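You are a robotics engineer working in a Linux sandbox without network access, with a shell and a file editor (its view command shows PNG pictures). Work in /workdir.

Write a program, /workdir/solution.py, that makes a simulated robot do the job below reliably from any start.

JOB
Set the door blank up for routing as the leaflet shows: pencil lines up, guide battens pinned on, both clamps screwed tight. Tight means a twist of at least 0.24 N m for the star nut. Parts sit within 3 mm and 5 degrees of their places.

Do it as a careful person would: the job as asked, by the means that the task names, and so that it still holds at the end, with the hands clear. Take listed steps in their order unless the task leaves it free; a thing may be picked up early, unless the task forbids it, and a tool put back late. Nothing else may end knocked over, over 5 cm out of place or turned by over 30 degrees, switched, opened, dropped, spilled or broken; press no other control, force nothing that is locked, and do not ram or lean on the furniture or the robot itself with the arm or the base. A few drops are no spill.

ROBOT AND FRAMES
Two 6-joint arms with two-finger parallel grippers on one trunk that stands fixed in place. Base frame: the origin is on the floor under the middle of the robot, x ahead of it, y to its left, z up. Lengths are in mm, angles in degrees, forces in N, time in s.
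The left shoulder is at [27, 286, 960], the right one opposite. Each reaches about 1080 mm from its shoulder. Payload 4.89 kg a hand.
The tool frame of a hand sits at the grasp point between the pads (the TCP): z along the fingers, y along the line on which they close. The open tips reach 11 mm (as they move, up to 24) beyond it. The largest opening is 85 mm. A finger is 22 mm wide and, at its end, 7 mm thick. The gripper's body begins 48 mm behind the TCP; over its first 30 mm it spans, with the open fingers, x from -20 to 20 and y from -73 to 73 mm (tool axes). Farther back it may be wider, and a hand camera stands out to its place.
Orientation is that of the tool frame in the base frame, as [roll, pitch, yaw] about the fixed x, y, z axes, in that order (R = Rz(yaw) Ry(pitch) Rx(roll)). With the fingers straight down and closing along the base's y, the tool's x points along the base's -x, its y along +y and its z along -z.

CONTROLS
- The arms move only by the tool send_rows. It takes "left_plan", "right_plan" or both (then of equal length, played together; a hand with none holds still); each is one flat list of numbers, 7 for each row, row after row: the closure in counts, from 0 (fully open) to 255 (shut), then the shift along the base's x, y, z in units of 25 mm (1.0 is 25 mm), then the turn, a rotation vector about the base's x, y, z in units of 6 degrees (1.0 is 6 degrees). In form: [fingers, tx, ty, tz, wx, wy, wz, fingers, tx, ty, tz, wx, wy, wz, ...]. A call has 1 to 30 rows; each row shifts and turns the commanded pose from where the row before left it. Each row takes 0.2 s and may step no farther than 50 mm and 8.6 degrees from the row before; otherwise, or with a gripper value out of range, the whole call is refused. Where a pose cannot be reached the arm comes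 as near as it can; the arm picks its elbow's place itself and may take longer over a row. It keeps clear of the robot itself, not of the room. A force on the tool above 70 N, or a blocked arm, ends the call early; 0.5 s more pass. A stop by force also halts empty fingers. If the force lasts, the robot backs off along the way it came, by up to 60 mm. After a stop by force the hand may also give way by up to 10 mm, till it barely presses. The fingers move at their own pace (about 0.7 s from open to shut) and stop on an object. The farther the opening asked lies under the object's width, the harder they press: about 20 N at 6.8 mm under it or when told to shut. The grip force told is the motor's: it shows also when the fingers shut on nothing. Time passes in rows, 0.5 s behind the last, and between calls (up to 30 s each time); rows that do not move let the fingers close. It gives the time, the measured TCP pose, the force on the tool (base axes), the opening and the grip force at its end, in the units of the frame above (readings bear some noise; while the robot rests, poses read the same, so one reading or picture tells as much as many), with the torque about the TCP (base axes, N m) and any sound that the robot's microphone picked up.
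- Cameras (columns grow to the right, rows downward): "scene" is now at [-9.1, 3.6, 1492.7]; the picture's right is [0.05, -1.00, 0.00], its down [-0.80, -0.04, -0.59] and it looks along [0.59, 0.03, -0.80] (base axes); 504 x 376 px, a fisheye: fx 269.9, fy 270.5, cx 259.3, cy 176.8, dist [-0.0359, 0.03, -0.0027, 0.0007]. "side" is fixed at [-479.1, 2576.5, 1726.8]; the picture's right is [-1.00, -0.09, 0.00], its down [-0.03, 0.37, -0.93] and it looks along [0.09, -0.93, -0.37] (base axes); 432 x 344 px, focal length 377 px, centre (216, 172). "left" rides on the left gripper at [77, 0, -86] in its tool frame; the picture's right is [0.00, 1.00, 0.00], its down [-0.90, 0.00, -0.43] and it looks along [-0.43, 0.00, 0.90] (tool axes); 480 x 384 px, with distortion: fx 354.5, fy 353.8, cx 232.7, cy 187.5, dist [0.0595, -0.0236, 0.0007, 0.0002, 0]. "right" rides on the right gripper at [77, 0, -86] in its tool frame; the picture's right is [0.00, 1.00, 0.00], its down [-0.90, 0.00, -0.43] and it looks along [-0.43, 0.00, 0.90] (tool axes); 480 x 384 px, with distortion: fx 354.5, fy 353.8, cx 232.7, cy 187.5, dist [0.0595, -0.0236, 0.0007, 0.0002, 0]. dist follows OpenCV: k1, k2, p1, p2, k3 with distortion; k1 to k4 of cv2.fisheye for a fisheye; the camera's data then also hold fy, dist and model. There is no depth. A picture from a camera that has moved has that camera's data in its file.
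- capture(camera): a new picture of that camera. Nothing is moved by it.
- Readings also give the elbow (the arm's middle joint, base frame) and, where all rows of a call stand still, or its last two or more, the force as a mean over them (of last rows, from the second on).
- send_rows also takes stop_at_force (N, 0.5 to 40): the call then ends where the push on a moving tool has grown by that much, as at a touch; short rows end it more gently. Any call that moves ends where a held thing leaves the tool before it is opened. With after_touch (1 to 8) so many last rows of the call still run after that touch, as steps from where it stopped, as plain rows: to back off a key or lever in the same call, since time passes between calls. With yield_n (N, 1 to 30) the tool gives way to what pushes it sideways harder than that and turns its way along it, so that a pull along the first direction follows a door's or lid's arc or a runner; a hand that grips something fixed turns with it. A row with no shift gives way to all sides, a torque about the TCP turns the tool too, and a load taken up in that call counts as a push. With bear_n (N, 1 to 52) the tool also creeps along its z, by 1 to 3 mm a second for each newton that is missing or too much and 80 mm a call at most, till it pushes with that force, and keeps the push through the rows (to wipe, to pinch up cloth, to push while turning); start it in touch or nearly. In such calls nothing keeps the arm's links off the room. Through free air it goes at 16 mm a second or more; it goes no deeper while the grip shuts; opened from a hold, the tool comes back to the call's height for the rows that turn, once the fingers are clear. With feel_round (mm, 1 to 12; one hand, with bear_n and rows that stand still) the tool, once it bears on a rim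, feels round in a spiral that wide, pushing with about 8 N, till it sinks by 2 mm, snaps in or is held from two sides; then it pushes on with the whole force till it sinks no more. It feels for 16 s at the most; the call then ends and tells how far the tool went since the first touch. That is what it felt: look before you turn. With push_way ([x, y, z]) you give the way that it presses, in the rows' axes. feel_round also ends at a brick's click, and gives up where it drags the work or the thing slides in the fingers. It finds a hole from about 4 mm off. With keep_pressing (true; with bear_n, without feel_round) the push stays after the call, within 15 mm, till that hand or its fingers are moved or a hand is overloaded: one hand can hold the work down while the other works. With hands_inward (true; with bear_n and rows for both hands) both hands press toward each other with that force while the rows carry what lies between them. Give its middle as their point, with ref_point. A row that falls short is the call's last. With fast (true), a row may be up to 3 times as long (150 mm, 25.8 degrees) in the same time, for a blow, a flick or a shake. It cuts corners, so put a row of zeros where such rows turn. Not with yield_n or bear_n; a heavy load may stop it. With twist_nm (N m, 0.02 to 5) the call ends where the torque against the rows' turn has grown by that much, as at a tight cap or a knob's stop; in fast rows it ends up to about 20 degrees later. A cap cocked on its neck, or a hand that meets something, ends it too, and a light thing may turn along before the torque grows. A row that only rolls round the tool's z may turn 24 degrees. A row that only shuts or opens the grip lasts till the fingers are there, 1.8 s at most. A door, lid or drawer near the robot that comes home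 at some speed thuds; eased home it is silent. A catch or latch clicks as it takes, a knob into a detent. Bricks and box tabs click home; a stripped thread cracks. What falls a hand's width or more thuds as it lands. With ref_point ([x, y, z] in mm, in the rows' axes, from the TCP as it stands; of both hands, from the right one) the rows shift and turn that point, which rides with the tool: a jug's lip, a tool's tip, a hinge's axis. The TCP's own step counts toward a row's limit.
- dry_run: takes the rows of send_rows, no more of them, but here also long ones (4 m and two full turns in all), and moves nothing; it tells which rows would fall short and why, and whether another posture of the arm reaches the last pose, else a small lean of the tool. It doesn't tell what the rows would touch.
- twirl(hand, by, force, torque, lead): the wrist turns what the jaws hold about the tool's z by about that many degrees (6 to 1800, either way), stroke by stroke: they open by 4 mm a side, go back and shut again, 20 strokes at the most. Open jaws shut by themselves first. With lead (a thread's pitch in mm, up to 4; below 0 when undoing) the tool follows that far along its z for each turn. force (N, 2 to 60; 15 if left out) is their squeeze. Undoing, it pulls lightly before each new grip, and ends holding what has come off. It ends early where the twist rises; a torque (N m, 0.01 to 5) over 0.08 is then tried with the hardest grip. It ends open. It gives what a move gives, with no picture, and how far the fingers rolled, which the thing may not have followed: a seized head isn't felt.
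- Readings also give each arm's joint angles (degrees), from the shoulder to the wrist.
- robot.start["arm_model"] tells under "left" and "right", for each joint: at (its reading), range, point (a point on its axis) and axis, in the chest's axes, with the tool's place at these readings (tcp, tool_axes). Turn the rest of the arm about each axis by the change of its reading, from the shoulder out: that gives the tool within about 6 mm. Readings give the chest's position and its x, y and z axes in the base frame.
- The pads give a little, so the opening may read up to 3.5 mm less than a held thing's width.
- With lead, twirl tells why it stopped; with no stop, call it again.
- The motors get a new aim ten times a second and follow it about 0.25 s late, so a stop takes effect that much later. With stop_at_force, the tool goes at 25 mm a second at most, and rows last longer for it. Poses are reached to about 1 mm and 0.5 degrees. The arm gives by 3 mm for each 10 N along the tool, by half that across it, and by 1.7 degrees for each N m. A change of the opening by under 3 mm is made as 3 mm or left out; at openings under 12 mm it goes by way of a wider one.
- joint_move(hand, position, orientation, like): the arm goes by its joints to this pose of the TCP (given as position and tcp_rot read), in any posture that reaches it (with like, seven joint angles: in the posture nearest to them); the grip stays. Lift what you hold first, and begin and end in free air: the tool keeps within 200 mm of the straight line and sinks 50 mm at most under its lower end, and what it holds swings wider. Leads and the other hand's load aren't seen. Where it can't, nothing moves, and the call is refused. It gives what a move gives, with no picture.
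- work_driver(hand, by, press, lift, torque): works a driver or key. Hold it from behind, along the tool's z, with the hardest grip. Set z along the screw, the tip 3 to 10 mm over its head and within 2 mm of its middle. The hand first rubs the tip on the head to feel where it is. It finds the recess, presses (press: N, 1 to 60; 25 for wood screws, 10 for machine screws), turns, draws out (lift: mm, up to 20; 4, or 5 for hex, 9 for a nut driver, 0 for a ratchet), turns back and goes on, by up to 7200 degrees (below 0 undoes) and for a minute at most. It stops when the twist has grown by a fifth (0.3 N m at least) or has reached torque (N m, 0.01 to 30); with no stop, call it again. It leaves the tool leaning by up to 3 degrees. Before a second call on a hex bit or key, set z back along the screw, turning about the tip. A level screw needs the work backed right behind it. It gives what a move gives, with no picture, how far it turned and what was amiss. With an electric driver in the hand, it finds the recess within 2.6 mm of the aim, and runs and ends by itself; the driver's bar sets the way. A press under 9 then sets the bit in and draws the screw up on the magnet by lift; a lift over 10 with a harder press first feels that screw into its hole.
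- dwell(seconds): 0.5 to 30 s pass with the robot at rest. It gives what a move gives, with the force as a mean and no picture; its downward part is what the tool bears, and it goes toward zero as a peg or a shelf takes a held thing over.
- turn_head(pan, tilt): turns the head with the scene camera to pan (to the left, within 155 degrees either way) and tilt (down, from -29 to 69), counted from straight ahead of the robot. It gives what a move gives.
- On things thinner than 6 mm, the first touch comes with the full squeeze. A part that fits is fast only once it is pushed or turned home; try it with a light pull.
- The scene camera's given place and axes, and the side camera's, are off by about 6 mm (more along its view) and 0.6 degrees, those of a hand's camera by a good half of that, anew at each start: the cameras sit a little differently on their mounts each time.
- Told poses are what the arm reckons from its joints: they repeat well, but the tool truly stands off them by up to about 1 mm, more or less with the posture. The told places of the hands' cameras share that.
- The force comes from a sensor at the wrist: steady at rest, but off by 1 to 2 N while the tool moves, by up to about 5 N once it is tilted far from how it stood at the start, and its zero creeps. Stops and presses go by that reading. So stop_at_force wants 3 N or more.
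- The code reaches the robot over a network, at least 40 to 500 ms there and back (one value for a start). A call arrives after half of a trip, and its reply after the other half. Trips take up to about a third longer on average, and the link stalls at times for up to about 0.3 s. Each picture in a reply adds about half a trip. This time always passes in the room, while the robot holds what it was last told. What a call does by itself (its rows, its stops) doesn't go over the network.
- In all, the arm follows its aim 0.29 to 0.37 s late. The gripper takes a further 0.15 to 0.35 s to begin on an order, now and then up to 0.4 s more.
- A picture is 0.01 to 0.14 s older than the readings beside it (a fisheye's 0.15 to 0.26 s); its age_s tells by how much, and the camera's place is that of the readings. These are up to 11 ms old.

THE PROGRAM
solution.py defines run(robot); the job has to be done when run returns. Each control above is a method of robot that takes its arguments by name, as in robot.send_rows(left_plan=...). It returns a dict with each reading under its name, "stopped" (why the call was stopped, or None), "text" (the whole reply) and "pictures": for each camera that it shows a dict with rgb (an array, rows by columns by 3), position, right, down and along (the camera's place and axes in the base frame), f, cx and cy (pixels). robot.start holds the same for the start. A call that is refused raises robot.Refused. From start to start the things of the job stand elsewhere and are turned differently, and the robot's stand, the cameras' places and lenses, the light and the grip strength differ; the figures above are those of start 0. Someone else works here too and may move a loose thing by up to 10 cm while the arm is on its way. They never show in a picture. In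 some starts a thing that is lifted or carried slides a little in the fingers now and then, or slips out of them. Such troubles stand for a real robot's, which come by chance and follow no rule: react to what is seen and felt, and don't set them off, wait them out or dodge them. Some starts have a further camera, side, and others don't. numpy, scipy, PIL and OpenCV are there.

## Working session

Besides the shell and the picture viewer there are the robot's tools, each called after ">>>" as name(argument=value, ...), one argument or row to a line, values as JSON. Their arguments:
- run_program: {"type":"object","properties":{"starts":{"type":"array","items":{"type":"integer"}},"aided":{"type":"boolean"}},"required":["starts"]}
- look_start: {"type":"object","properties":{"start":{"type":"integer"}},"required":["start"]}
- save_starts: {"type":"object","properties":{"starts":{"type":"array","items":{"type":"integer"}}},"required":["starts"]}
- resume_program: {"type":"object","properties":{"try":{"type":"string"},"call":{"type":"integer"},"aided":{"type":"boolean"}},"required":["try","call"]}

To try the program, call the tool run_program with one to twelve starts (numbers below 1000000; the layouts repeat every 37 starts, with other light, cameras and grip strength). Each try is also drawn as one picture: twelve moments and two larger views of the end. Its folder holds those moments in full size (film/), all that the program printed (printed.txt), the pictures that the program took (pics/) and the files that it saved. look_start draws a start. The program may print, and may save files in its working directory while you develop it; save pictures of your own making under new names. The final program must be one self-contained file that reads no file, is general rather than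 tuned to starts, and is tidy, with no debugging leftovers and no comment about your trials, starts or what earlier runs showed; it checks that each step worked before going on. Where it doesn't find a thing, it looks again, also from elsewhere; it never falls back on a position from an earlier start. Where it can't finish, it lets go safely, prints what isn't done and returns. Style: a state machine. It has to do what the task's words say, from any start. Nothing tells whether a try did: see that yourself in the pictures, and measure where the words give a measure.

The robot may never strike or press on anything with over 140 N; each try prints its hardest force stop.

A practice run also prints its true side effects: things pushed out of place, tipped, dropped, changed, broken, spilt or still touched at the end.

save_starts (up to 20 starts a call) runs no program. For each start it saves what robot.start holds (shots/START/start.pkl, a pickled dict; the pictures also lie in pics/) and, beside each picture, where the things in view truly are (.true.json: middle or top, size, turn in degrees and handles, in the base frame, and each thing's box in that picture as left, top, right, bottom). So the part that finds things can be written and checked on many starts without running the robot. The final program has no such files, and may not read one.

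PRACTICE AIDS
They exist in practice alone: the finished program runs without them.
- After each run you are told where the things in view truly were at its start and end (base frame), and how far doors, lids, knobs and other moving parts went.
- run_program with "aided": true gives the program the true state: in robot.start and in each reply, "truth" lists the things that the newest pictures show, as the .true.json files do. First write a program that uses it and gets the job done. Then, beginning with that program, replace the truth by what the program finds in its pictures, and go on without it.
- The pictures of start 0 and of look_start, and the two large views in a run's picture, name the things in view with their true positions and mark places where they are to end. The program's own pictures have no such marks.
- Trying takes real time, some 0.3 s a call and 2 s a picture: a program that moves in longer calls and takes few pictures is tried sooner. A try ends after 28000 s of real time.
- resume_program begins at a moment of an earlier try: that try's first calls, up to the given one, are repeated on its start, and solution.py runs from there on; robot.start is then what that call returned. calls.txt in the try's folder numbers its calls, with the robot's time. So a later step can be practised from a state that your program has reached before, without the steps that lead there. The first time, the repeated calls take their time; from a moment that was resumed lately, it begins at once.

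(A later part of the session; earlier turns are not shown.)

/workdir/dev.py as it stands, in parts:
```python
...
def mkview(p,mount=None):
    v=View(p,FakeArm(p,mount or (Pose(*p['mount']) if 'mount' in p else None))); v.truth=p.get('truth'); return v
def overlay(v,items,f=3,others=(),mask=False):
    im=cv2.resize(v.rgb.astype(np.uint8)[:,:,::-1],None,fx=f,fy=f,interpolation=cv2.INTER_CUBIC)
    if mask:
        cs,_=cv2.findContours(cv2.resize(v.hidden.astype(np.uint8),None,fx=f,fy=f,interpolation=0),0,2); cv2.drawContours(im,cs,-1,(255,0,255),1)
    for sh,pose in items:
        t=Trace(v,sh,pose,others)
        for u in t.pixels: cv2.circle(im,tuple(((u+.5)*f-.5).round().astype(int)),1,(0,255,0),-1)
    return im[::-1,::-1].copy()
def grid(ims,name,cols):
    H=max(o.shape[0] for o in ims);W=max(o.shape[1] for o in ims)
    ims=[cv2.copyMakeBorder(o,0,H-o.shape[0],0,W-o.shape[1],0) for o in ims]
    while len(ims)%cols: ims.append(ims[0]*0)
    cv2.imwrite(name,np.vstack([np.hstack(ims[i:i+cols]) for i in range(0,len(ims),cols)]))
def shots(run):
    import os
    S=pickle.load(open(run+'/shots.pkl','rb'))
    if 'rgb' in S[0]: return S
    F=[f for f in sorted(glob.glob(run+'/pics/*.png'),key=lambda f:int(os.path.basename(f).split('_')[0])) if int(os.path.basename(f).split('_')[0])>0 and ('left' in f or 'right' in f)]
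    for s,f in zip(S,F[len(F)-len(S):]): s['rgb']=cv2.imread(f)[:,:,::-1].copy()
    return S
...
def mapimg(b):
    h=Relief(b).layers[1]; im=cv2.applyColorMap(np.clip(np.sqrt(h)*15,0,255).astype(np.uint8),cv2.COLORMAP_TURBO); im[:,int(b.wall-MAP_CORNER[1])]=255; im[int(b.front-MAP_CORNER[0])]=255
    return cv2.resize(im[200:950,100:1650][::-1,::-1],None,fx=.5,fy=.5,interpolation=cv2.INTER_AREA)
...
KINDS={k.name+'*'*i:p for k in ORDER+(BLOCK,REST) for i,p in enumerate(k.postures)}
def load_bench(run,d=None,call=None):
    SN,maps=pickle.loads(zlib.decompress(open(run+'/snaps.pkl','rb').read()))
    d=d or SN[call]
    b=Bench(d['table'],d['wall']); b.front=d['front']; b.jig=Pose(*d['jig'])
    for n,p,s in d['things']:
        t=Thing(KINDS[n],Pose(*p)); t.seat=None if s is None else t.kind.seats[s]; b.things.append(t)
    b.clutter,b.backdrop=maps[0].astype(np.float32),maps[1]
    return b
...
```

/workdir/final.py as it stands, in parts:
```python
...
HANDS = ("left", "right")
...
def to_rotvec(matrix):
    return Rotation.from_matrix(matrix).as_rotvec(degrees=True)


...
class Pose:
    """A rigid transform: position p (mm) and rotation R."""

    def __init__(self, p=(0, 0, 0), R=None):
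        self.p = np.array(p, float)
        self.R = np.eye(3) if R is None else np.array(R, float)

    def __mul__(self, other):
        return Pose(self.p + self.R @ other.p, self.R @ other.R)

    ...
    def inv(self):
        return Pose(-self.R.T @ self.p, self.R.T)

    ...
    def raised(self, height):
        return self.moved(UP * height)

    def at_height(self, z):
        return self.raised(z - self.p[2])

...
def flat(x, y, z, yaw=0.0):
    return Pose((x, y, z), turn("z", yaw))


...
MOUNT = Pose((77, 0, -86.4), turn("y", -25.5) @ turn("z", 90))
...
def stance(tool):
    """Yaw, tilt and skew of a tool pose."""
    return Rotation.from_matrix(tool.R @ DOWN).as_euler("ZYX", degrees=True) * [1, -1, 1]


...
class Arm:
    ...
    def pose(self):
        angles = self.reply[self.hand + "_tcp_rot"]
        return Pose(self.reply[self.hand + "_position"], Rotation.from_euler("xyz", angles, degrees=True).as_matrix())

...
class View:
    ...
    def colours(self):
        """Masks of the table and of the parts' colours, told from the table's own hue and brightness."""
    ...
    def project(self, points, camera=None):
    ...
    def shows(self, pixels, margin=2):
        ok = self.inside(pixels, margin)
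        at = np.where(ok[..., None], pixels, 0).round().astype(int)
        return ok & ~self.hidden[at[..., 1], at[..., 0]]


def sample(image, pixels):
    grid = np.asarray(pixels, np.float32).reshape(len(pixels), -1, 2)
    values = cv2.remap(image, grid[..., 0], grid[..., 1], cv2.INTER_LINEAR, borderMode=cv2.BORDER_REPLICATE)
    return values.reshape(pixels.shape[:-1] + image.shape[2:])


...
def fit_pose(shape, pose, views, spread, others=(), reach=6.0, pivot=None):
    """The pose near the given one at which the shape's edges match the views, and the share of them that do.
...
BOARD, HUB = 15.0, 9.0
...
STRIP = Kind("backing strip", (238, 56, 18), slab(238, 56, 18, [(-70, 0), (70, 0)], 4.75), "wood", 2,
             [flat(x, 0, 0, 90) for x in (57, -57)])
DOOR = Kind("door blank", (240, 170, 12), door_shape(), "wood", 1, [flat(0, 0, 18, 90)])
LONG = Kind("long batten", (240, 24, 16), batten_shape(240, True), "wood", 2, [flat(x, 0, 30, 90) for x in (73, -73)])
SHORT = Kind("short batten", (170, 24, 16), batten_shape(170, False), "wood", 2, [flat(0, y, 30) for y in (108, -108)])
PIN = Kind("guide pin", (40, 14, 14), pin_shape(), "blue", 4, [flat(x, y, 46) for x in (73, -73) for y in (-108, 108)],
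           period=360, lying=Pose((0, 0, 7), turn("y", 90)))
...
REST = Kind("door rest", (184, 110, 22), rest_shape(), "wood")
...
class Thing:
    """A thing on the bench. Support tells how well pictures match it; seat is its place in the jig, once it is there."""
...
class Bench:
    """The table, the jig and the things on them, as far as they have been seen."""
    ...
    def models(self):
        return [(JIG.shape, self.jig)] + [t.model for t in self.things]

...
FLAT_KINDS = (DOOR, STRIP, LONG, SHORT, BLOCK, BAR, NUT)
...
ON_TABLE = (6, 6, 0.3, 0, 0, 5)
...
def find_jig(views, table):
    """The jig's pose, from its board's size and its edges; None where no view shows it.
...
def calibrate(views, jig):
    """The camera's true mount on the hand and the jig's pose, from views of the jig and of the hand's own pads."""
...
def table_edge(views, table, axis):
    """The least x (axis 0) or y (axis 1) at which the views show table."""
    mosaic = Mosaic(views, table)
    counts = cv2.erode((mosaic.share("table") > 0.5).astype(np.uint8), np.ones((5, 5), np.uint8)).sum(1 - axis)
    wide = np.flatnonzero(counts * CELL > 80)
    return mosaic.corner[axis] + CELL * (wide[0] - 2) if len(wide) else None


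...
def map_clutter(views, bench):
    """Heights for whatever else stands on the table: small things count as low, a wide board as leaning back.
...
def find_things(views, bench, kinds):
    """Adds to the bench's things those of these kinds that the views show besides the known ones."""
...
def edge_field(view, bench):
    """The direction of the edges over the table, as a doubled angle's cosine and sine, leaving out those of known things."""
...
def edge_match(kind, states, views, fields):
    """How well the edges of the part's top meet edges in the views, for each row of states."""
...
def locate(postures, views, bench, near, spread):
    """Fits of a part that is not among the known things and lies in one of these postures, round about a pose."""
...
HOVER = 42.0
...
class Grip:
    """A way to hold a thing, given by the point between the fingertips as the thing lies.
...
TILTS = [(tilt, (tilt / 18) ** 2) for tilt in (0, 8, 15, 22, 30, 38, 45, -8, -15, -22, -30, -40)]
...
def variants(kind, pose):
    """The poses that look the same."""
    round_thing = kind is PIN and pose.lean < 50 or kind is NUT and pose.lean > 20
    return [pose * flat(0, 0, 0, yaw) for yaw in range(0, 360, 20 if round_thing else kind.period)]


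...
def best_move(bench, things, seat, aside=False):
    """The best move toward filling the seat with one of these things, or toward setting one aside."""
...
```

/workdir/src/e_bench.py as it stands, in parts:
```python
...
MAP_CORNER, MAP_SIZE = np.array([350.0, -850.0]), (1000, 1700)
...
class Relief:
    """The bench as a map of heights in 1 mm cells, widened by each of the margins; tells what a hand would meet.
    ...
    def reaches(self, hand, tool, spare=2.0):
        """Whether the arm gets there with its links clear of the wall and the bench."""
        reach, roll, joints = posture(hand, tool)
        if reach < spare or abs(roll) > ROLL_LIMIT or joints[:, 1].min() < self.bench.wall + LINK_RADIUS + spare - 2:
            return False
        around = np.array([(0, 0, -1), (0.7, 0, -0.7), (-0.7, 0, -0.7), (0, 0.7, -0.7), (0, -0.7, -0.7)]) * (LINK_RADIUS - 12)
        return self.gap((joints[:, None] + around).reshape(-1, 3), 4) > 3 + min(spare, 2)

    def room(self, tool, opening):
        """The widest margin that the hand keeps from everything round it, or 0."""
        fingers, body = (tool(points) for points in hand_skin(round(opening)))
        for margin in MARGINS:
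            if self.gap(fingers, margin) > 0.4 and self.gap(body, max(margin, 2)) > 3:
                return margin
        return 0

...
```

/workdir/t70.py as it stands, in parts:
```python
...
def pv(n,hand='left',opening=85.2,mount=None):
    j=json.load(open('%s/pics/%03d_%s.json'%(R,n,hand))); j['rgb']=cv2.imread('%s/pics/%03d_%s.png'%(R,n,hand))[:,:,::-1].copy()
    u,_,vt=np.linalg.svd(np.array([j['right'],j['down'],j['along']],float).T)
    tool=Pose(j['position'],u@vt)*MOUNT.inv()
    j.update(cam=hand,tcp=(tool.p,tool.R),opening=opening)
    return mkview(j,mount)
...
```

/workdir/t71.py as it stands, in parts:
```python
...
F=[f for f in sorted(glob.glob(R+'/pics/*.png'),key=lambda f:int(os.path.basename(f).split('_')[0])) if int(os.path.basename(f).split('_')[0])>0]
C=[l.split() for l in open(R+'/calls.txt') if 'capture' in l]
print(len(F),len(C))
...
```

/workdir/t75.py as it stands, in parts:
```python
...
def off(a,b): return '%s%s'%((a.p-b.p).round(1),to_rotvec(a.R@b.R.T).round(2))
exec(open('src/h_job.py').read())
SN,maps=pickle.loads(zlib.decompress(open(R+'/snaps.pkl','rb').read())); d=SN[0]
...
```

View /workdir/v/a.png

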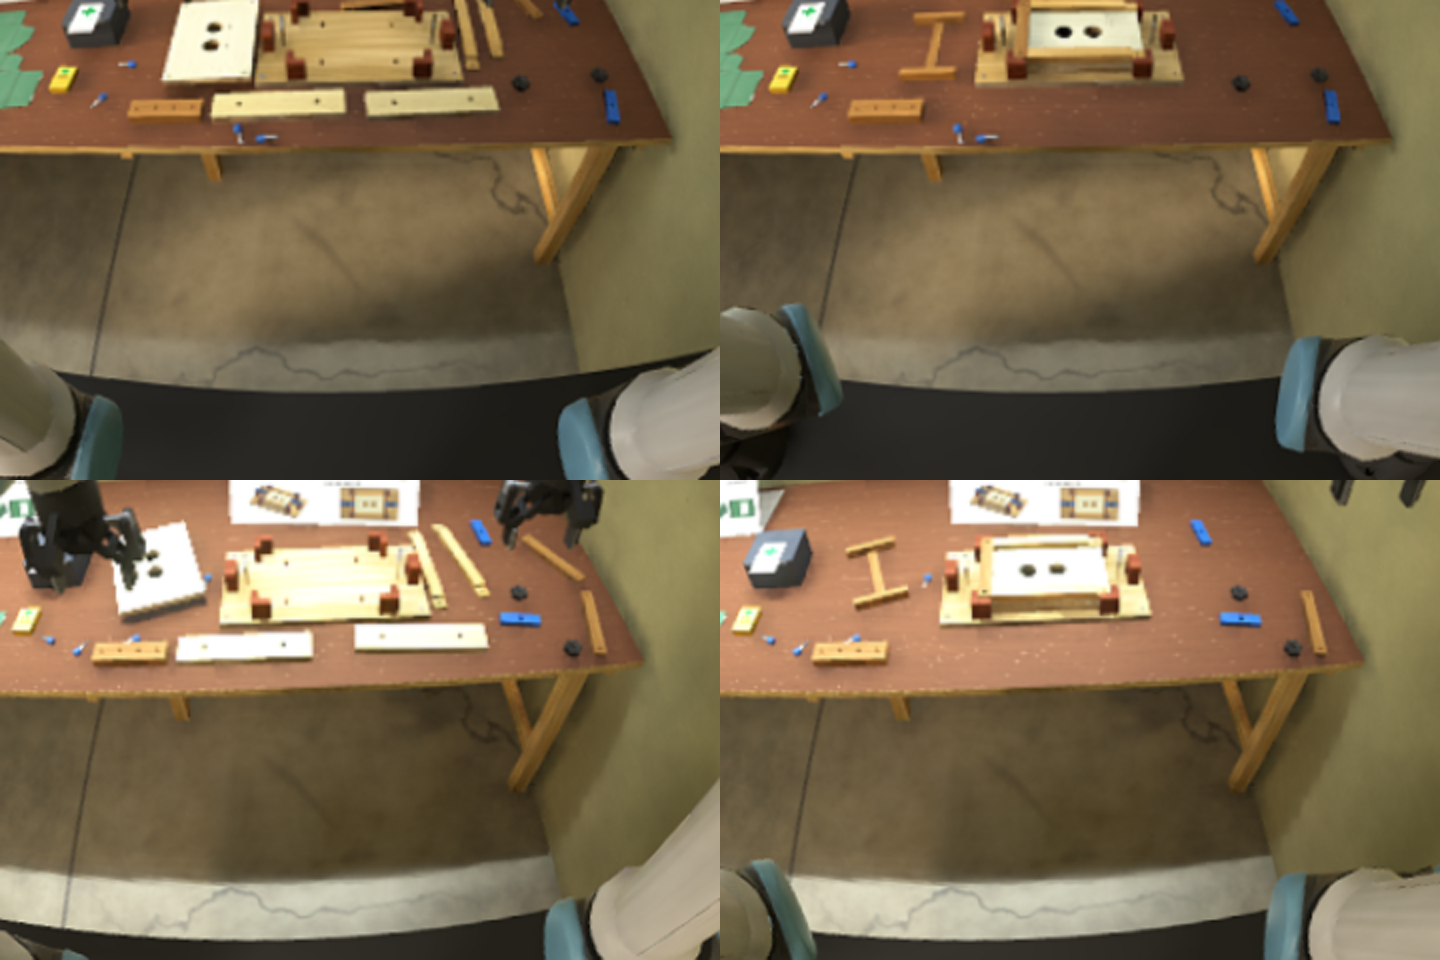

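```bash
cd /workdir && cat > rep.py <<'E'
exec(open('dev.py').read())
import json,os
KNAME={p:n for n,p in KINDS.items()}; pk=lambda p:(p.p,p.R)
class Rep:
    def __init__(s,R):
        s.R=R; F=[os.path.basename(f)[:-4] for f in glob.glob(R+'/pics/*.png')]
        s.F=sorted((int(f.split('_')[0]),f.split('_')[1]) for f in F if int(f.split('_')[0])>0); s.hand=dict(s.F)
        s.call=dict(zip([n for n,_ in s.F],[int(l.split()[0]) for l in open(R+'/calls.txt') if 'capture' in l])); s.mounts={}
    def pv(s,n,opening=85.2):
        hand=s.hand[n]; f='%s/pics/%03d_%s'%(s.R,n,hand)
        j=json.load(open(f+'.json')); j['rgb']=cv2.imread(f+'.png')[:,:,::-1].copy()
        u,_,vt=np.linalg.svd(np.array([j['right'],j['down'],j['along']],float).T)
        tool=Pose(j['position'],u@vt)*MOUNT.inv(); j.update(cam=hand,tcp=(tool.p,tool.R),opening=opening)
        return mkview(j,s.mounts.get(hand))
    def survey(s):
        N=[n for n,_ in s.F]; views=[s.pv(n) for n in N[1:9]]
        b=Bench(740,-600); b.jig=find_jig(views,740); jigs={};mounts={}
        for hand,extra in (('left',N[9:12]),('right',N[12:15])):
            mounts[hand],jigs[hand],sup=calibrate([v for v in views if v.hand==hand]+[s.pv(n) for n in extra],b.jig)
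        b.jig,b.table=jigs['right'],np.mean([j.p[2] for j in jigs.values()])-BOARD
        wall,b.front=(table_edge(views,b.table,a) for a in (1,0)); b.wall=wall-15
        for kinds in (FLAT_KINDS,(PIN,)):
            find_things(views,b,kinds); map_clutter(views,b)
        s.mounts=mounts
        d=dict(table=b.table,wall=b.wall,front=b.front,jig=pk(b.jig),jigs={h:pk(p) for h,p in jigs.items()},mounts={h:pk(p) for h,p in mounts.items()},held=None,things=[(KNAME[t.kind],pk(t.pose),None) for t in b.things],kind=None)
        open(s.R+'/snaps.pkl','wb').write(zlib.compress(pickle.dumps(({0:d},(b.clutter.astype(np.int16),b.backdrop)))))
        return b,views
    def load(s):
        d=pickle.loads(zlib.decompress(open(s.R+'/snaps.pkl','rb').read()))[0][0]; s.mounts={h:Pose(*p) for h,p in d['mounts'].items()}; s.d=d
        return load_bench(s.R,call=0)
    def sheet(s,ns,cols,f=1.0):
        ims=[]
        for n in ns:
            im=cv2.resize(s.pv(n).rgb.astype(np.uint8)[::-1,::-1,::-1].copy(),None,fx=f,fy=f,interpolation=cv2.INTER_AREA); cv2.putText(im,str(n),(5,20),0,0.6,(0,0,255),2); ims.append(im)
        grid(ims,'v/a.png',cols)
E
cat > t77.py <<'E'
exec(open('rep.py').read())
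import sys
r=Rep('runs/042_start'+sys.argv[1]); b,V=r.survey(); print(sys.argv[1],b.table,b.wall,b.front,b.things)
if sys.argv[1]=='239': r.sheet([6,9,11,14],2)
else: print([(n,h[0],r.call[n],r.pv(n).tool.p.round().astype(int).tolist()) for n,h in r.F if n>200][:70]); cv2.imwrite('v/b.png',mapimg(b))
E
(python3 t77.py 238 & python3 t77.py 239; wait)
```

```text
239 740.4489571061567 -659.0 596.0 [door blank at (893.9, 304.3, 762.6; yaw 17.70, lean 0.00), backing strip at (682.9, -207.7, 740.4; yaw 85.89, lean 0.00), backing strip at (676.4, 107.1, 740.1; yaw 90.40, lean 0.00), long batten at (881.5, -254.5, 740.6; yaw 3.12, lean 0.00), long batten at (906.7, -331.6, 739.9; yaw 12.34, lean 0.00), short batten at (892.1, -542.7, 740.3; yaw 30.53, lean 0.00), pin block at (669.3, 315.2, 739.8; yaw 90.18, lean 0.00), clamp bar at (719.2, -410.6, 740.3; yaw 81.92, lean 0.00), clamp bar at (992.7, -401.9, 740.3; yaw 4.19, lean 0.00), star nut at (632.7, -490.2, 740.4; yaw 21.58, lean 0.00), star nut at (785.4, -426.4, 740.5; yaw 56.06, lean 0.00), guide pin at (864.1, 192.2, 747.4; yaw -7.63, lean 90.00), guide pin at (688.1, 424.0, 747.4; yaw 147.38, lean 90.00), guide pin at (715.1, 498.3, 747.4; yaw -119.32, lean 90.00), guide pin at (707.7, 318.9, 747.0; yaw -69.45, lean 90.00)]
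238 740.5469941856898 -659.0 596.0 [door blank at (850.4, 248.8, 761.6; yaw 1.80, lean 0.00), backing strip at (682.6, -169.5, 740.6; yaw 92.59, lean 0.00), backing strip at (680.7, 107.4, 740.2; yaw 91.69, lean 0.00), long batten at (896.4, -265.8, 740.6; yaw 178.19, lean 0.00), long batten at (929.3, -323.0, 740.6; yaw 178.32, lean 0.00), short batten at (1013.0, -413.0, 740.6; yaw 19.92, lean 0.00), short batten at (977.7, -92.6, 741.1; yaw 99.51, lean 0.00), pin block at (669.4, 314.6, 740.0; yaw 90.00, lean 0.00), clamp bar at (961.5, -518.5, 740.6; yaw 12.30, lean 0.00), clamp bar at (673.9, -528.5, 740.5; yaw 167.65, lean 0.00), star nut at (730.3, -347.5, 740.2; yaw 69.92, lean 0.00), star nut at (753.7, -525.1, 740.5; yaw 68.26, lean 0.00), guide pin at (804.4, 423.8, 747.2; yaw -98.88, lean 90.00), guide pin at (708.0, 461.5, 747.5; yaw -34.32, lean 90.00), guide pin at (608.7, 126.1, 747.6; yaw 104.93, lean 90.00), guide pin at (622.1, 173.1, 747.5; yaw 13.81, lean 90.00)]
[(206, 'r', 173, [982, -424, 799]), (208, 'r', 175, [809, 69, 832]), (215, 'r', 181, [809, 67, 814]), (219, 'r', 185, [854, 43, 959]), (221, 'r', 187, [806, 6, 965]), (224, 'r', 189, [942, -126, 896]), (228, 'r', 193, [987, -180, 814]), (237, 'r', 201, [774, 5, 978]), (239, 'r', 203, [833, -129, 984]), (242, 'r', 205, [766, -28, 1082]), (244, 'r', 207, [800, -116, 1080]), (248, 'l', 210, [857, -26, 985]), (251, 'l', 213, [903, 7, 862]), (258, 'l', 220, [797, -91, 1007]), (260, 'l', 222, [872, 13, 1008]), (263, 'l', 224, [855, -41, 982]), (266, 'l', 227, [907, 27, 859]), (271, 'l', 232, [906, 28, 847]), (273, 'l', 234, [910, 29, 833]), (281, 'l', 241, [911, 29, 815]), (283, 'l', 243, [910, 27, 834]), (293, 'l', 252, [841, 87, 1057]), (295, 'l', 254, [794, -74, 1056]), (297, 'l', 256, [717, 43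, 952]), (299, 'l', 258, [707, -85, 952]), (301, 'l', 260, [861, 103, 944]), (304, 'r', 263, [896, -56, 930]), (306, 'r', 265, [863, -104, 954]), (309, 'r', 267, [922, -54, 950]), (311, 'r', 269, [860, -104, 1056]), (313, 'r', 271, [932, -77, 1052]), (316, 'r', 273, [840, -120, 1149]), (318, 'r', 275, [855, -24, 1119]), (320, 'r', 277, [695, 12, 934]), (323, 'r', 280, [666, -68, 810]), (329, 'r', 285, [666, -69, 797]), (331, 'r', 287, [912, -81, 835]), (335, 'r', 291, [914, -82, 814]), (339, 'r', 295, [894, -91, 999]), (341, 'r', 297, [840, 26, 1000]), (344, 'l', 300, [851, 232, 897]), (348, 'l', 303, [818, 202, 821]), (359, 'l', 314, [779, 118, 918]), (361, 'l', 316, [666, 108, 918]), (363, 'l', 318, [705, 40, 894]), (366, 'l', 321, [676, 121, 807]), (372, 'l', 326, [676, 121, 796]), (374, 'l', 328, [800, 70, 826]), (381, 'l', 335, [798, 69, 824]), (383, 'l', 337, [799, 70, 830]), (391, 'l', 344, [799, 70, 825]), (393, 'l', 346, [798, 70, 831]), (400, 'l', 353, [800, 69, 824]), (408, 'l', 361, [794, 53, 1057]), (410, 'l', 363, [864, -48, 1057]), (413, 'l', 365, [637, 119, 917]), (415, 'l', 367, [731, 53, 918]), (418, 'r', 370, [789, -28, 985]), (421, 'r', 373, [776, -78, 853]), (426, 'r', 378, [774, -78, 841]), (428, 'r', 380, [770, -78, 833]), (434, 'r', 386, [766, -77, 811]), (439, 'r', 390, [732, -30, 998]), (441, 'r', 392, [784, 32, 998]), (443, 'r', 394, [696, 80, 896]), (446, 'r', 397, [667, 10, 808]), (451, 'r', 402, [666, 11, 796]), (453, 'r', 404, [812, 70, 830]), (459, 'r', 410, [812, 67, 811]), (463, 'r', 414, [855, -37, 964])]
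```

View /workdir/v/a.png

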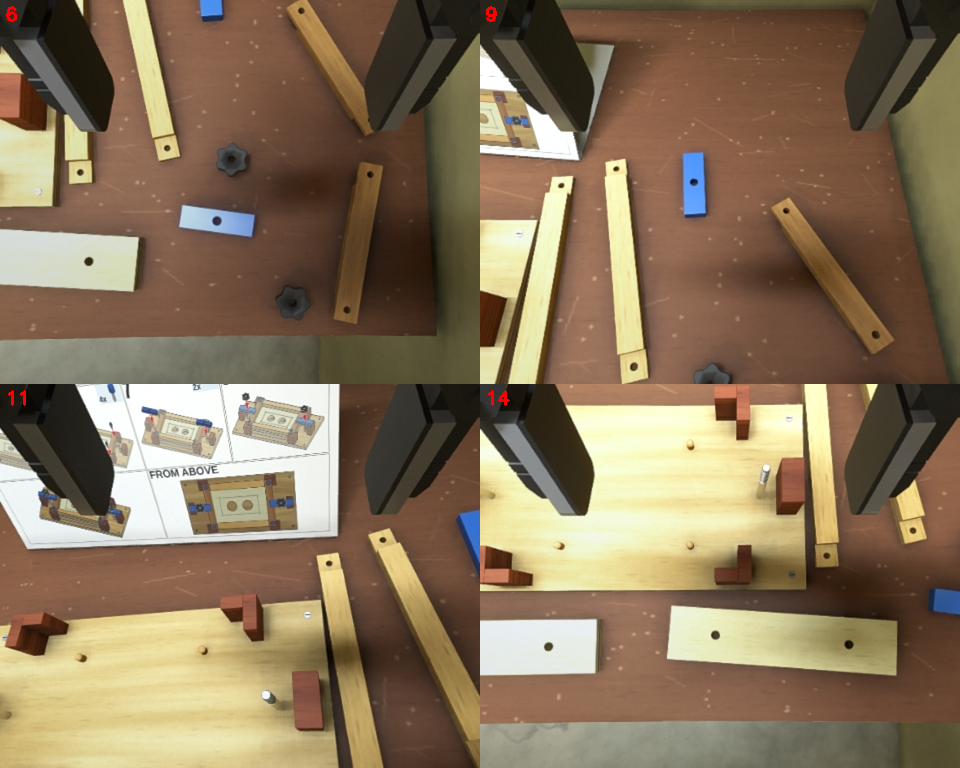

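```bash
cd /workdir && cat > t78.py <<'E'
exec(open('rep.py').read())
r=Rep('runs/042_start239'); b=r.load()
P=flat(697,-562,740.4,78-90)
ims=[]
for n,h in r.F:
    if h!='right' or not (n<15 or n>210): continue
    v=r.pv(n); px=v.project(P(SHORT.patch))
    if v.shows(px).mean()<0.6: continue
    logs = np.log(cv2.GaussianBlur(v.rgb, (0, 0), 1.0) + 6.0)
    tones = np.dstack([logs[..., 0] - logs[..., 1], logs[..., 1] - logs[..., 2], logs[..., 1]])
    brown = (tones[..., 0] > tones[..., 1]) & (tones[..., 0] > 0.2) & ~v.hidden
    table=np.median(tones[brown],0); s=sample((tones-table).astype(np.float32),px)
    side=sample((tones-table).astype(np.float32),v.project(P(SHORT.patch*[1,1,0]+(0,34,0))))
    print(n,'table',table,'batten',np.percentile(s,(10,50,90),axis=0).T.round(2).tolist(),'beside',np.median(side,0),'share %.2f'%sample(v.colours['wood'].astype(np.float32),px).mean(),'fit %.2f'%fit_pose(SHORT.shape,P,[v],ON_TABLE,b.models(),7.0)[1])
    if len(ims)<4: ims+=[v.rgb.astype(np.uint8)[::-1,::-1,::-1].copy(),np.dstack([v.colours['wood'].astype(np.uint8)*255]*3)[::-1,::-1].copy()]
r=Rep('runs/042_start238'); r.load()
for n in (224,228,237,248,251,260,263,266,271,293,301,304,306,309,318,341):
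    im=r.pv(n).rgb.astype(np.uint8)[::-1,::-1,::-1].copy(); cv2.putText(im,str(n),(5,20),0,0.7,(0,0,255),2); ims.append(im)
grid([cv2.resize(i,None,fx=.75,fy=.75,interpolation=cv2.INTER_AREA) for i in ims],'v/a.png',4)
print([(n,h[0],r.call[n],r.pv(n).tool.p.round().astype(int).tolist()) for n,h in r.F if n>463][:70])
E
python3 t78.py
```

```text
4 table [0.35 0.28 4.47] batten [[-0.09, -0.05, -0.01], [0.27, 0.29, 0.35], [-0.02, 0.26, 0.46]] beside [ 0.02  0.03 -0.13] share 0.98 fit 0.98
6 table [0.33 0.24 4.49] batten [[-0.02, -0.0, 0.01], [0.25, 0.28, 0.34], [-0.27, -0.18, 0.02]] beside [ 0.02  0.02 -0.49] share 0.29 fit 0.98
244 table [0.32 0.24 4.61] batten [[-0.03, 0.03, 0.06], [0.33, 0.37, 0.45], [-0.55, -0.42, 0.11]] beside [ 0.05  0.06 -0.67] share 0.28 fit 0.96
269 table [0.32 0.24 4.66] batten [[-0.02, -0.0, 0.02], [0.26, 0.31, 0.35], [-0.29, -0.15, -0.03]] beside [ 0.04  0.03 -0.59] share 0.34 fit 0.98
271 table [0.34 0.26 4.55] batten [[-0.04, -0.02, -0.0], [0.28, 0.3, 0.34], [-0.07, 0.03, 0.12]] beside [ 0.05  0.07 -0.47] share 0.92 fit 0.96
295 table [0.32 0.24 4.62] batten [[-0.03, -0.02, 0.05], [0.23, 0.25, 0.49], [-0.39, -0.05, 0.0]] beside [ 0.02  0.01 -0.43] share 0.67 fit 0.92
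320 table [0.32 0.24 4.61] batten [[-0.06, -0.02, 0.0], [0.24, 0.26, 0.28], [-0.26, -0.07, 0.22]] beside [ 0.02  0.   -0.34] share 0.52 fit 0.96
[(465, 'r', 416, [826, 74, 963]), (469, 'l', 419, [967, 106, 896]), (473, 'l', 423, [1022, 64, 809]), (481, 'r', 431, [710, -455, 1033]), (483, 'r', 433, [888, -404, 1033]), (486, 'r', 436, [889, -218, 1033]), (489, 'r', 438, [711, -166, 1034]), (492, 'l', 441, [709, 425, 1032]), (494, 'l', 443, [887, 476, 1032]), (496, 'l', 445, [887, 187, 1032]), (498, 'l', 447, [709, 135, 1033]), (500, 'l', 449, [956, 109, 895]), (503, 'l', 452, [1037, 174, 810]), (511, 'r', 460, [795, -456, 1033]), (514, 'r', 462, [926, -416, 1031]), (516, 'r', 464, [899, -200, 1027]), (518, 'r', 466, [790, -188, 1033]), (521, 'l', 469, [794, 425, 1033]), (523, 'l', 471, [924, 386, 1031]), (525, 'l', 473, [900, 168, 1027]), (527, 'l', 475, [789, 156, 1033]), (529, 'l', 477, [971, 138, 888]), (532, 'l', 480, [1034, 167, 809]), (541, 'r', 488, [730, -402, 1034]), (543, 'r', 490, [908, -348, 1034]), (545, 'r', 492, [858, -112, 1033]), (547, 'r', 494, [730, -111, 1034]), (550, 'l', 497, [729, 479, 1032]), (552, 'l', 499, [906, 427, 1033]), (555, 'l', 502, [906, 240, 1032]), (557, 'l', 504, [729, 189, 1033])]
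```

View /workdir/v/a.png

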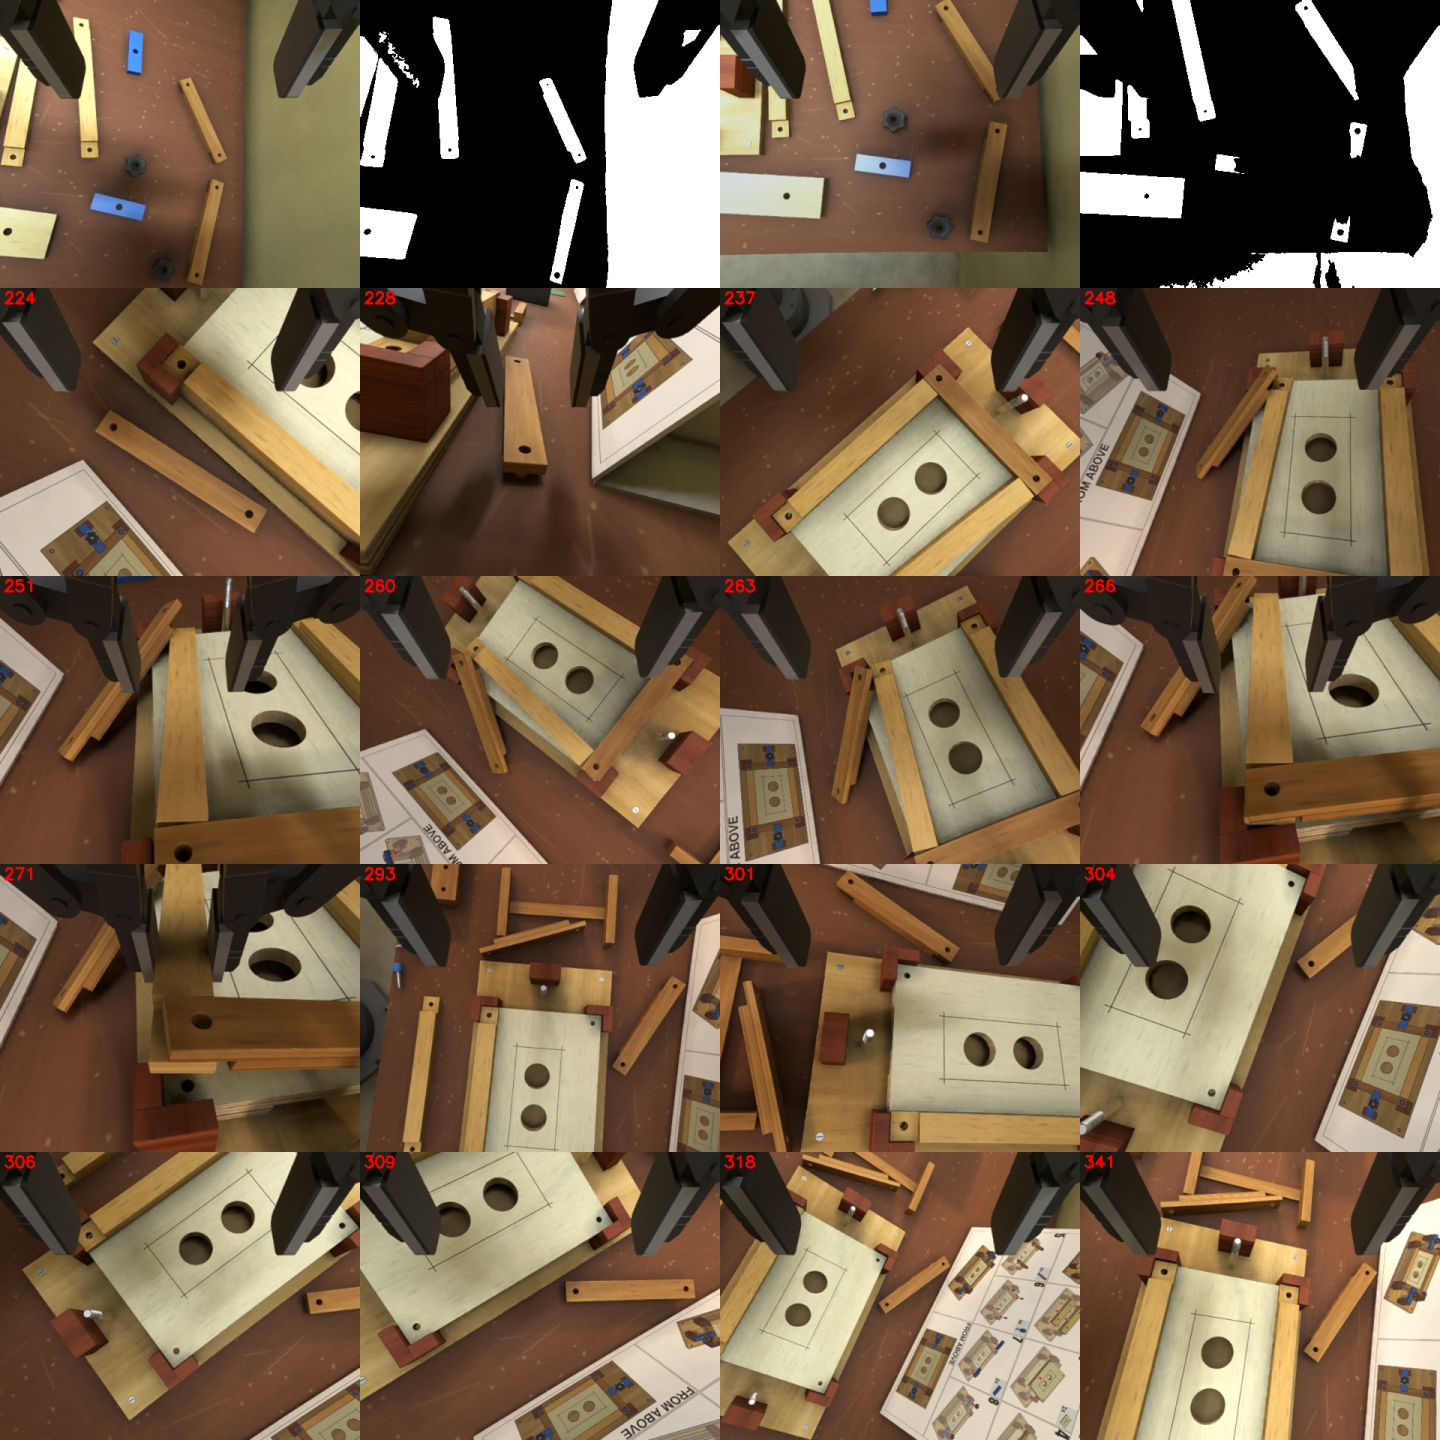

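```bash
cd /workdir && cat > t79.py <<'E'
exec(open('rep.py').read())
import time,sys
def note(*a): print(*a)
def off(a,b): return '%s%s'%((a.p-b.p).round(1),to_rotvec(a.R@b.R.T).round(2))
exec(open('src/h_job.py').read())
r=Rep('runs/042_start238'); b=r.load()
def seated(b,parts):
    door=[t for t in b.things if t.kind is DOOR][0]
    b.things=[t for t in b.things if t.kind not in (STRIP,DOOR,LONG,SHORT)]+[Thing(REST,door.pose.at_height(b.table))]
    for k,i in parts:
        t=Thing(k,b.jig*k.seats[i]); t.seat=k.seats[i]; b.things.append(t)
seated(b,[(STRIP,0),(STRIP,1),(DOOR,0),(LONG,0),(LONG,1),(SHORT,0)])
if sys.argv[1]=='a':
  ims=[]
  for ns,sp,near in (((237,239),70,flat(840,-100,800)),((242,244),110,flat(840,-100,800)),((248,),70,flat(900,-40,800,90)),((258,260),70,flat(912,-40,800,90))):
    V=[r.pv(n) for n in ns]; t0=time.time(); b.jig=Pose(*r.d['jigs'][V[0].hand])
    found=locate(SHORT.postures,V,b,near,sp); fields=[cv2.GaussianBlur(edge_field(v,b),(0,0),1.0) for v in V]
    print(ns,'%.0fs'%(time.time()-t0))
    for t in found[:5]:
        st=np.r_[t.pose.p,Rotation.from_matrix(t.pose.R).as_euler('ZYX',degrees=True)][None]
        print('   ',SHORT.postures.index(t.kind),t.pose,'%.2f'%t.support,'fresh %.2f'%(edge_match(t.kind,st,V,fields)[0]/len(V)))
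    ims+=[overlay(v,[found[0].model] if found else [],1,b.models()) for v in (V*2)[:2]]
  grid(ims,'v/a.png',4)
else:
  t=Thing(SHORT,flat(992,63,740.5,64)); rel=Relief(b); b.things.append(t)
  print('backdrop foot',[int(MAP_CORNER[0]+b.backdrop[:,int(y-MAP_CORNER[1])].argmax()) for y in range(-200,260,40)])
  m=best_move(b,[t],SHORT.seats[1]); print(m and (m.hand,m.cost,type(m.grip),stance(m.tool),m.tool,m.distance))
  for skew in (0,7,13,20,27,35):
    for sg in ((1,-1) if skew else (1,)):
      G=[Grip(SHORT,-o,0,1.8,(yaw,tilt,sg*skew),24,0,False) for o in 5+12*np.arange(-7,7) for yaw in (0,) for tilt,_ in TILTS]
      T=[(h,src*g.pose) for g in G for h in HANDS for src in variants(SHORT,t.pose)]
      re=[(h,x) for h,x in T if rel.reaches(h,x) and rel.reaches(h,x.raised(HOVER))]
      print(sg*skew,len(T),'reach',len(re),'room',Counter(rel.room(x,32) for h,x in re))
E
(python3 t79.py a > v/a.txt & python3 t79.py b; wait; cat v/a.txt); sed -n 75,176p src/e_bench.py
```

```text
backdrop foot [350, 1039, 1041, 1043, 1047, 1051, 1055, 1059, 1063, 1067, 1071, 1077]
('left', np.float64(34.501670259255135), <class '__main__.Shove'>, array([-26.,  30.,   0.]), (1026.2, 160.9, 767.9; yaw 154.00, lean 150.00), 10)
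0 672 reach 29 room Counter({0: 29})
7 672 reach 28 room Counter({0: 28})
-7 672 reach 33 room Counter({0: 33})
13 672 reach 28 room Counter({0: 28})
-13 672 reach 34 room Counter({0: 34})
20 672 reach 147 room Counter({0: 125, 8: 17, 2: 3, 4: 2})
-20 672 reach 160 room Counter({0: 141, 8: 15, 4: 4})
27 672 reach 197 room Counter({0: 149, 8: 25, 4: 15, 2: 8})
-27 672 reach 203 room Counter({0: 162, 8: 22, 4: 13, 2: 6})
35 672 reach 198 room Counter({0: 153, 8: 36, 4: 6, 2: 3})
-35 672 reach 189 room Counter({0: 150, 8: 30, 4: 6, 2: 3})
(237, 239) 9s
    0 (959.8, -100.2, 740.5; yaw 57.87, lean 0.00) 0.57 fresh 0.11
    0 (895.6, -37.2, 801.5; yaw -96.46, lean 8.41) 0.48 fresh 0.35
    2 (880.4, -62.0, 791.2; yaw -92.55, lean 20.37) 0.46 fresh 0.35
    2 (880.7, -74.3, 784.9; yaw 89.48, lean 12.93) 0.45 fresh 0.33
    2 (884.6, -46.3, 786.3; yaw -93.98, lean 17.31) 0.45 fresh 0.34
(242, 244) 14s
    0 (935.7, -73.3, 787.7; yaw -134.29, lean 63.37) 0.52 fresh 0.39
    0 (951.9, -86.3, 768.7; yaw -133.21, lean 44.69) 0.52 fresh 0.40
    0 (936.3, -71.8, 790.2; yaw -133.88, lean 63.12) 0.48 fresh 0.43
    2 (919.9, -85.1, 792.8; yaw -133.56, lean 53.33) 0.46 fresh 0.36
    0 (938.0, -70.1, 788.4; yaw 46.10, lean 63.14) 0.46 fresh 0.42
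(248,) 6s
    1 (932.3, -75.7, 807.5; yaw 24.76, lean 59.28) 0.78 fresh 0.49
    1 (934.4, -59.7, 797.9; yaw 12.07, lean 58.42) 0.66 fresh 0.51
    1 (931.8, -71.3, 795.9; yaw -158.91, lean 59.25) 0.52 fresh 0.40
    1 (932.0, -74.8, 792.1; yaw -150.14, lean 60.64) 0.49 fresh 0.38
    1 (934.3, -75.0, 793.6; yaw -72.56, lean 58.95) 0.43 fresh 0.49
(258, 260) 9s
    0 (946.8, -87.8, 773.1; yaw -132.46, lean 36.13) 0.79 fresh 0.42
    0 (948.0, -86.0, 772.9; yaw 46.35, lean 37.49) 0.70 fresh 0.41
    1 (934.9, -71.1, 788.6; yaw 36.03, lean 68.75) 0.67 fresh 0.42
    1 (935.1, -68.5, 791.3; yaw -145.62, lean 68.48) 0.62 fresh 0.44
    0 (960.6, -97.9, 740.7; yaw 59.83, lean 0.00) 0.55 fresh 0.32
        hulls = [pose(hull) for shape, pose in bench.models() for hull in shape.hulls()] if bench.jig else []
        for hull in sorted(hulls, key=lambda h: h[:, 2].max()):
            cells = cv2.convexHull(((hull[:, :2] - MAP_CORNER)[:, ::-1] * 16).round().astype(np.int32))
            cv2.fillConvexPoly(heights, cells, float(hull[:, 2].max() - bench.table), shift=4)
        heights = np.maximum(heights, bench.clutter)
        self.layers = {}
        for margin in range(1, MARGINS[0] + 1):
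            heights = cv2.dilate(heights, cv2.getStructuringElement(cv2.MORPH_CROSS if margin % 2 else cv2.MORPH_RECT, (3, 3)))
            if margin in MARGINS:
                self.layers[margin] = heights
        berth = cv2.dilate(bench.clutter * bench.backdrop, np.ones((2 * LEAFLET_BERTH + 1,) * 2, np.uint8))
        self.layers[MARGINS[0]] = np.maximum(heights, berth)

    def gaps(self, points, margin):
        """The heights of the points over whatever stands within the margin of them."""
        cells = map_cells(points)
        return points[:, 2] - self.layers[margin][cells[:, 0], cells[:, 1]] - self.bench.table

    def gap(self, points, margin):
        return -np.inf if points[:, 1].min() < self.bench.wall + margin + 4 else self.gaps(points, margin).min()

    def reaches(self, hand, tool, spare=2.0):
        """Whether the arm gets there with its links clear of the wall and the bench."""
        reach, roll, joints = posture(hand, tool)
        if reach < spare or abs(roll) > ROLL_LIMIT or joints[:, 1].min() < self.bench.wall + LINK_RADIUS + spare - 2:
            return False
        around = np.array([(0, 0, -1), (0.7, 0, -0.7), (-0.7, 0, -0.7), (0, 0.7, -0.7), (0, -0.7, -0.7)]) * (LINK_RADIUS - 12)
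        return self.gap((joints[:, None] + around).reshape(-1, 3), 4) > 3 + min(spare, 2)

    def room(self, tool, opening):
        """The widest margin that the hand keeps from everything round it, or 0."""
        fingers, body = (tool(points) for points in hand_skin(round(opening)))
        for margin in MARGINS:
            if self.gap(fingers, margin) > 0.4 and self.gap(body, max(margin, 2)) > 3:
                return margin
        return 0

    def passable(self, hand, way, skin):
        """Whether the hand and its load, given as points in the tool's frame, go freely along the waypoints."""
        for start, goal in zip(way, way[1:]):
            upright = norm(goal.p[:2] - start.p[:2]) < 0.5 and np.abs(goal.R - start.R).max() < 0.01
            if not all(self.reaches(hand, tool, -1.0) and (upright or self.gap(tool(skin), 8) > 8)
                       for tool in sweep(hand, start, goal, 15.0)):
                return False
        return True

    def exits(self, hand, end, height, skin):
        """Free ways from a pose up to a height over the table and aside, each with how far aside it leads."""
        top = end.raised(max(0.0, self.bench.table + height - end(skin)[:, 2].min()))
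        rise = next((p for p in (top, end.raised((top.p[2] - end.p[2]) / 2)) if posture(hand, p)[0] > 0), end)
        home = unit((SHOULDERS[hand] - end.p) * [1, 1, 0])
        pulls = [(0, 0, 0), (0, 50, 0), (-70, 0, 0), (-60, 50, 0), (0, 120, 0), 130 * home, (-140, 120, 0), 240 * home]
        for pull in np.array(pulls):
            way = [end, rise, drawn_in(hand, top.moved(pull))]
            if self.passable(hand, way, skin):
                yield norm(pull), way

    def route(self, hand, start, goal, skin):
        """Waypoints of a free way: straight, else over the things between, else round by the table's front."""
        if self.passable(hand, [start, goal], skin):
            return [start, goal]
        for count, height in itertools.product((1, 3, 8), (35, 60, 90, 125, 170, 230)):
            pairs = itertools.product(*(itertools.islice(self.exits(hand, end, height, skin), count) for end in (start, goal)))
            for (_, out), (_, back) in sorted(pairs, key=lambda pair: pair[0][0] + pair[1][0]):
                if self.passable(hand, [out[-1], back[-1]], skin):
                    return without_repeats(out + back[::-1])
        return None

    def low_rows(self, hand, way, skin):
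        """Rows along the way, lowered to pass just over what stands under them, so that a load has not far to fall."""
        rows = way[:1] + rows_along(hand, way, 32.0)
        heights, loads = np.array([tool.p[2] for tool in rows]), np.array([tool(skin) for tool in rows])
        along = np.r_[0, norm(np.diff(loads[..., :2], axis=0)).max(1).clip(0, 30).cumsum()]
        spare = np.minimum([self.gap(load, 8) - 12 for load in loads], loads[..., 2].min(1) - self.bench.table - 36).clip(0)
        spare[[0, -1]] = 0
        needed = (heights - spare - (np.abs(along[:, None] - along) - 30).clip(0)).max(1)
        low = without_repeats([tool.at_height(z) for tool, z in zip(rows, np.minimum(heights, needed))])
        return (low if self.passable(hand, low, skin) else rows)[1:]


def drawn_in(hand, tool):
    """The pose, moved toward the shoulder as far as it takes to be within easy reach."""
    inward = unit((SHOULDERS[hand] - tool.p) * [1, 1, 0])
    for _ in range(20):
        if posture(hand, tool)[0] > 8:
            break
        tool = tool.moved(8 * inward)
    return tool


def vantages(hand, relief, target, distance, yaw=0.0, yaws=(0, 25, -25, 50, -50, 90, -90)):
    """Tool poses that show the target clear of the fingers, the most upright and least turned first."""
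    options = []
    for swing, tilt, skew in itertools.product(yaws, range(-20, 41, 10), (0, 12, -12, 24, -24, 36, -36)):
        tool = hand_pose((0, 0, 0), yaw + swing, tilt, skew)
        camera = tool * MOUNT
        sight = camera.R @ unit(np.array([0, -0.12, 1.0]))
        slant = np.degrees(np.arccos(-sight[2]))
        options.append((slant + abs(swing) / 6 + abs(skew) / 10, tool.moved(target - distance * sight - camera.p)))
    for _, tool in sorted(options, key=lambda option: option[0]):
        if relief.reaches(hand, tool, 8.0) and relief.gap(tool(ANY_OPENING), 8) > 12:
            yield tool
```

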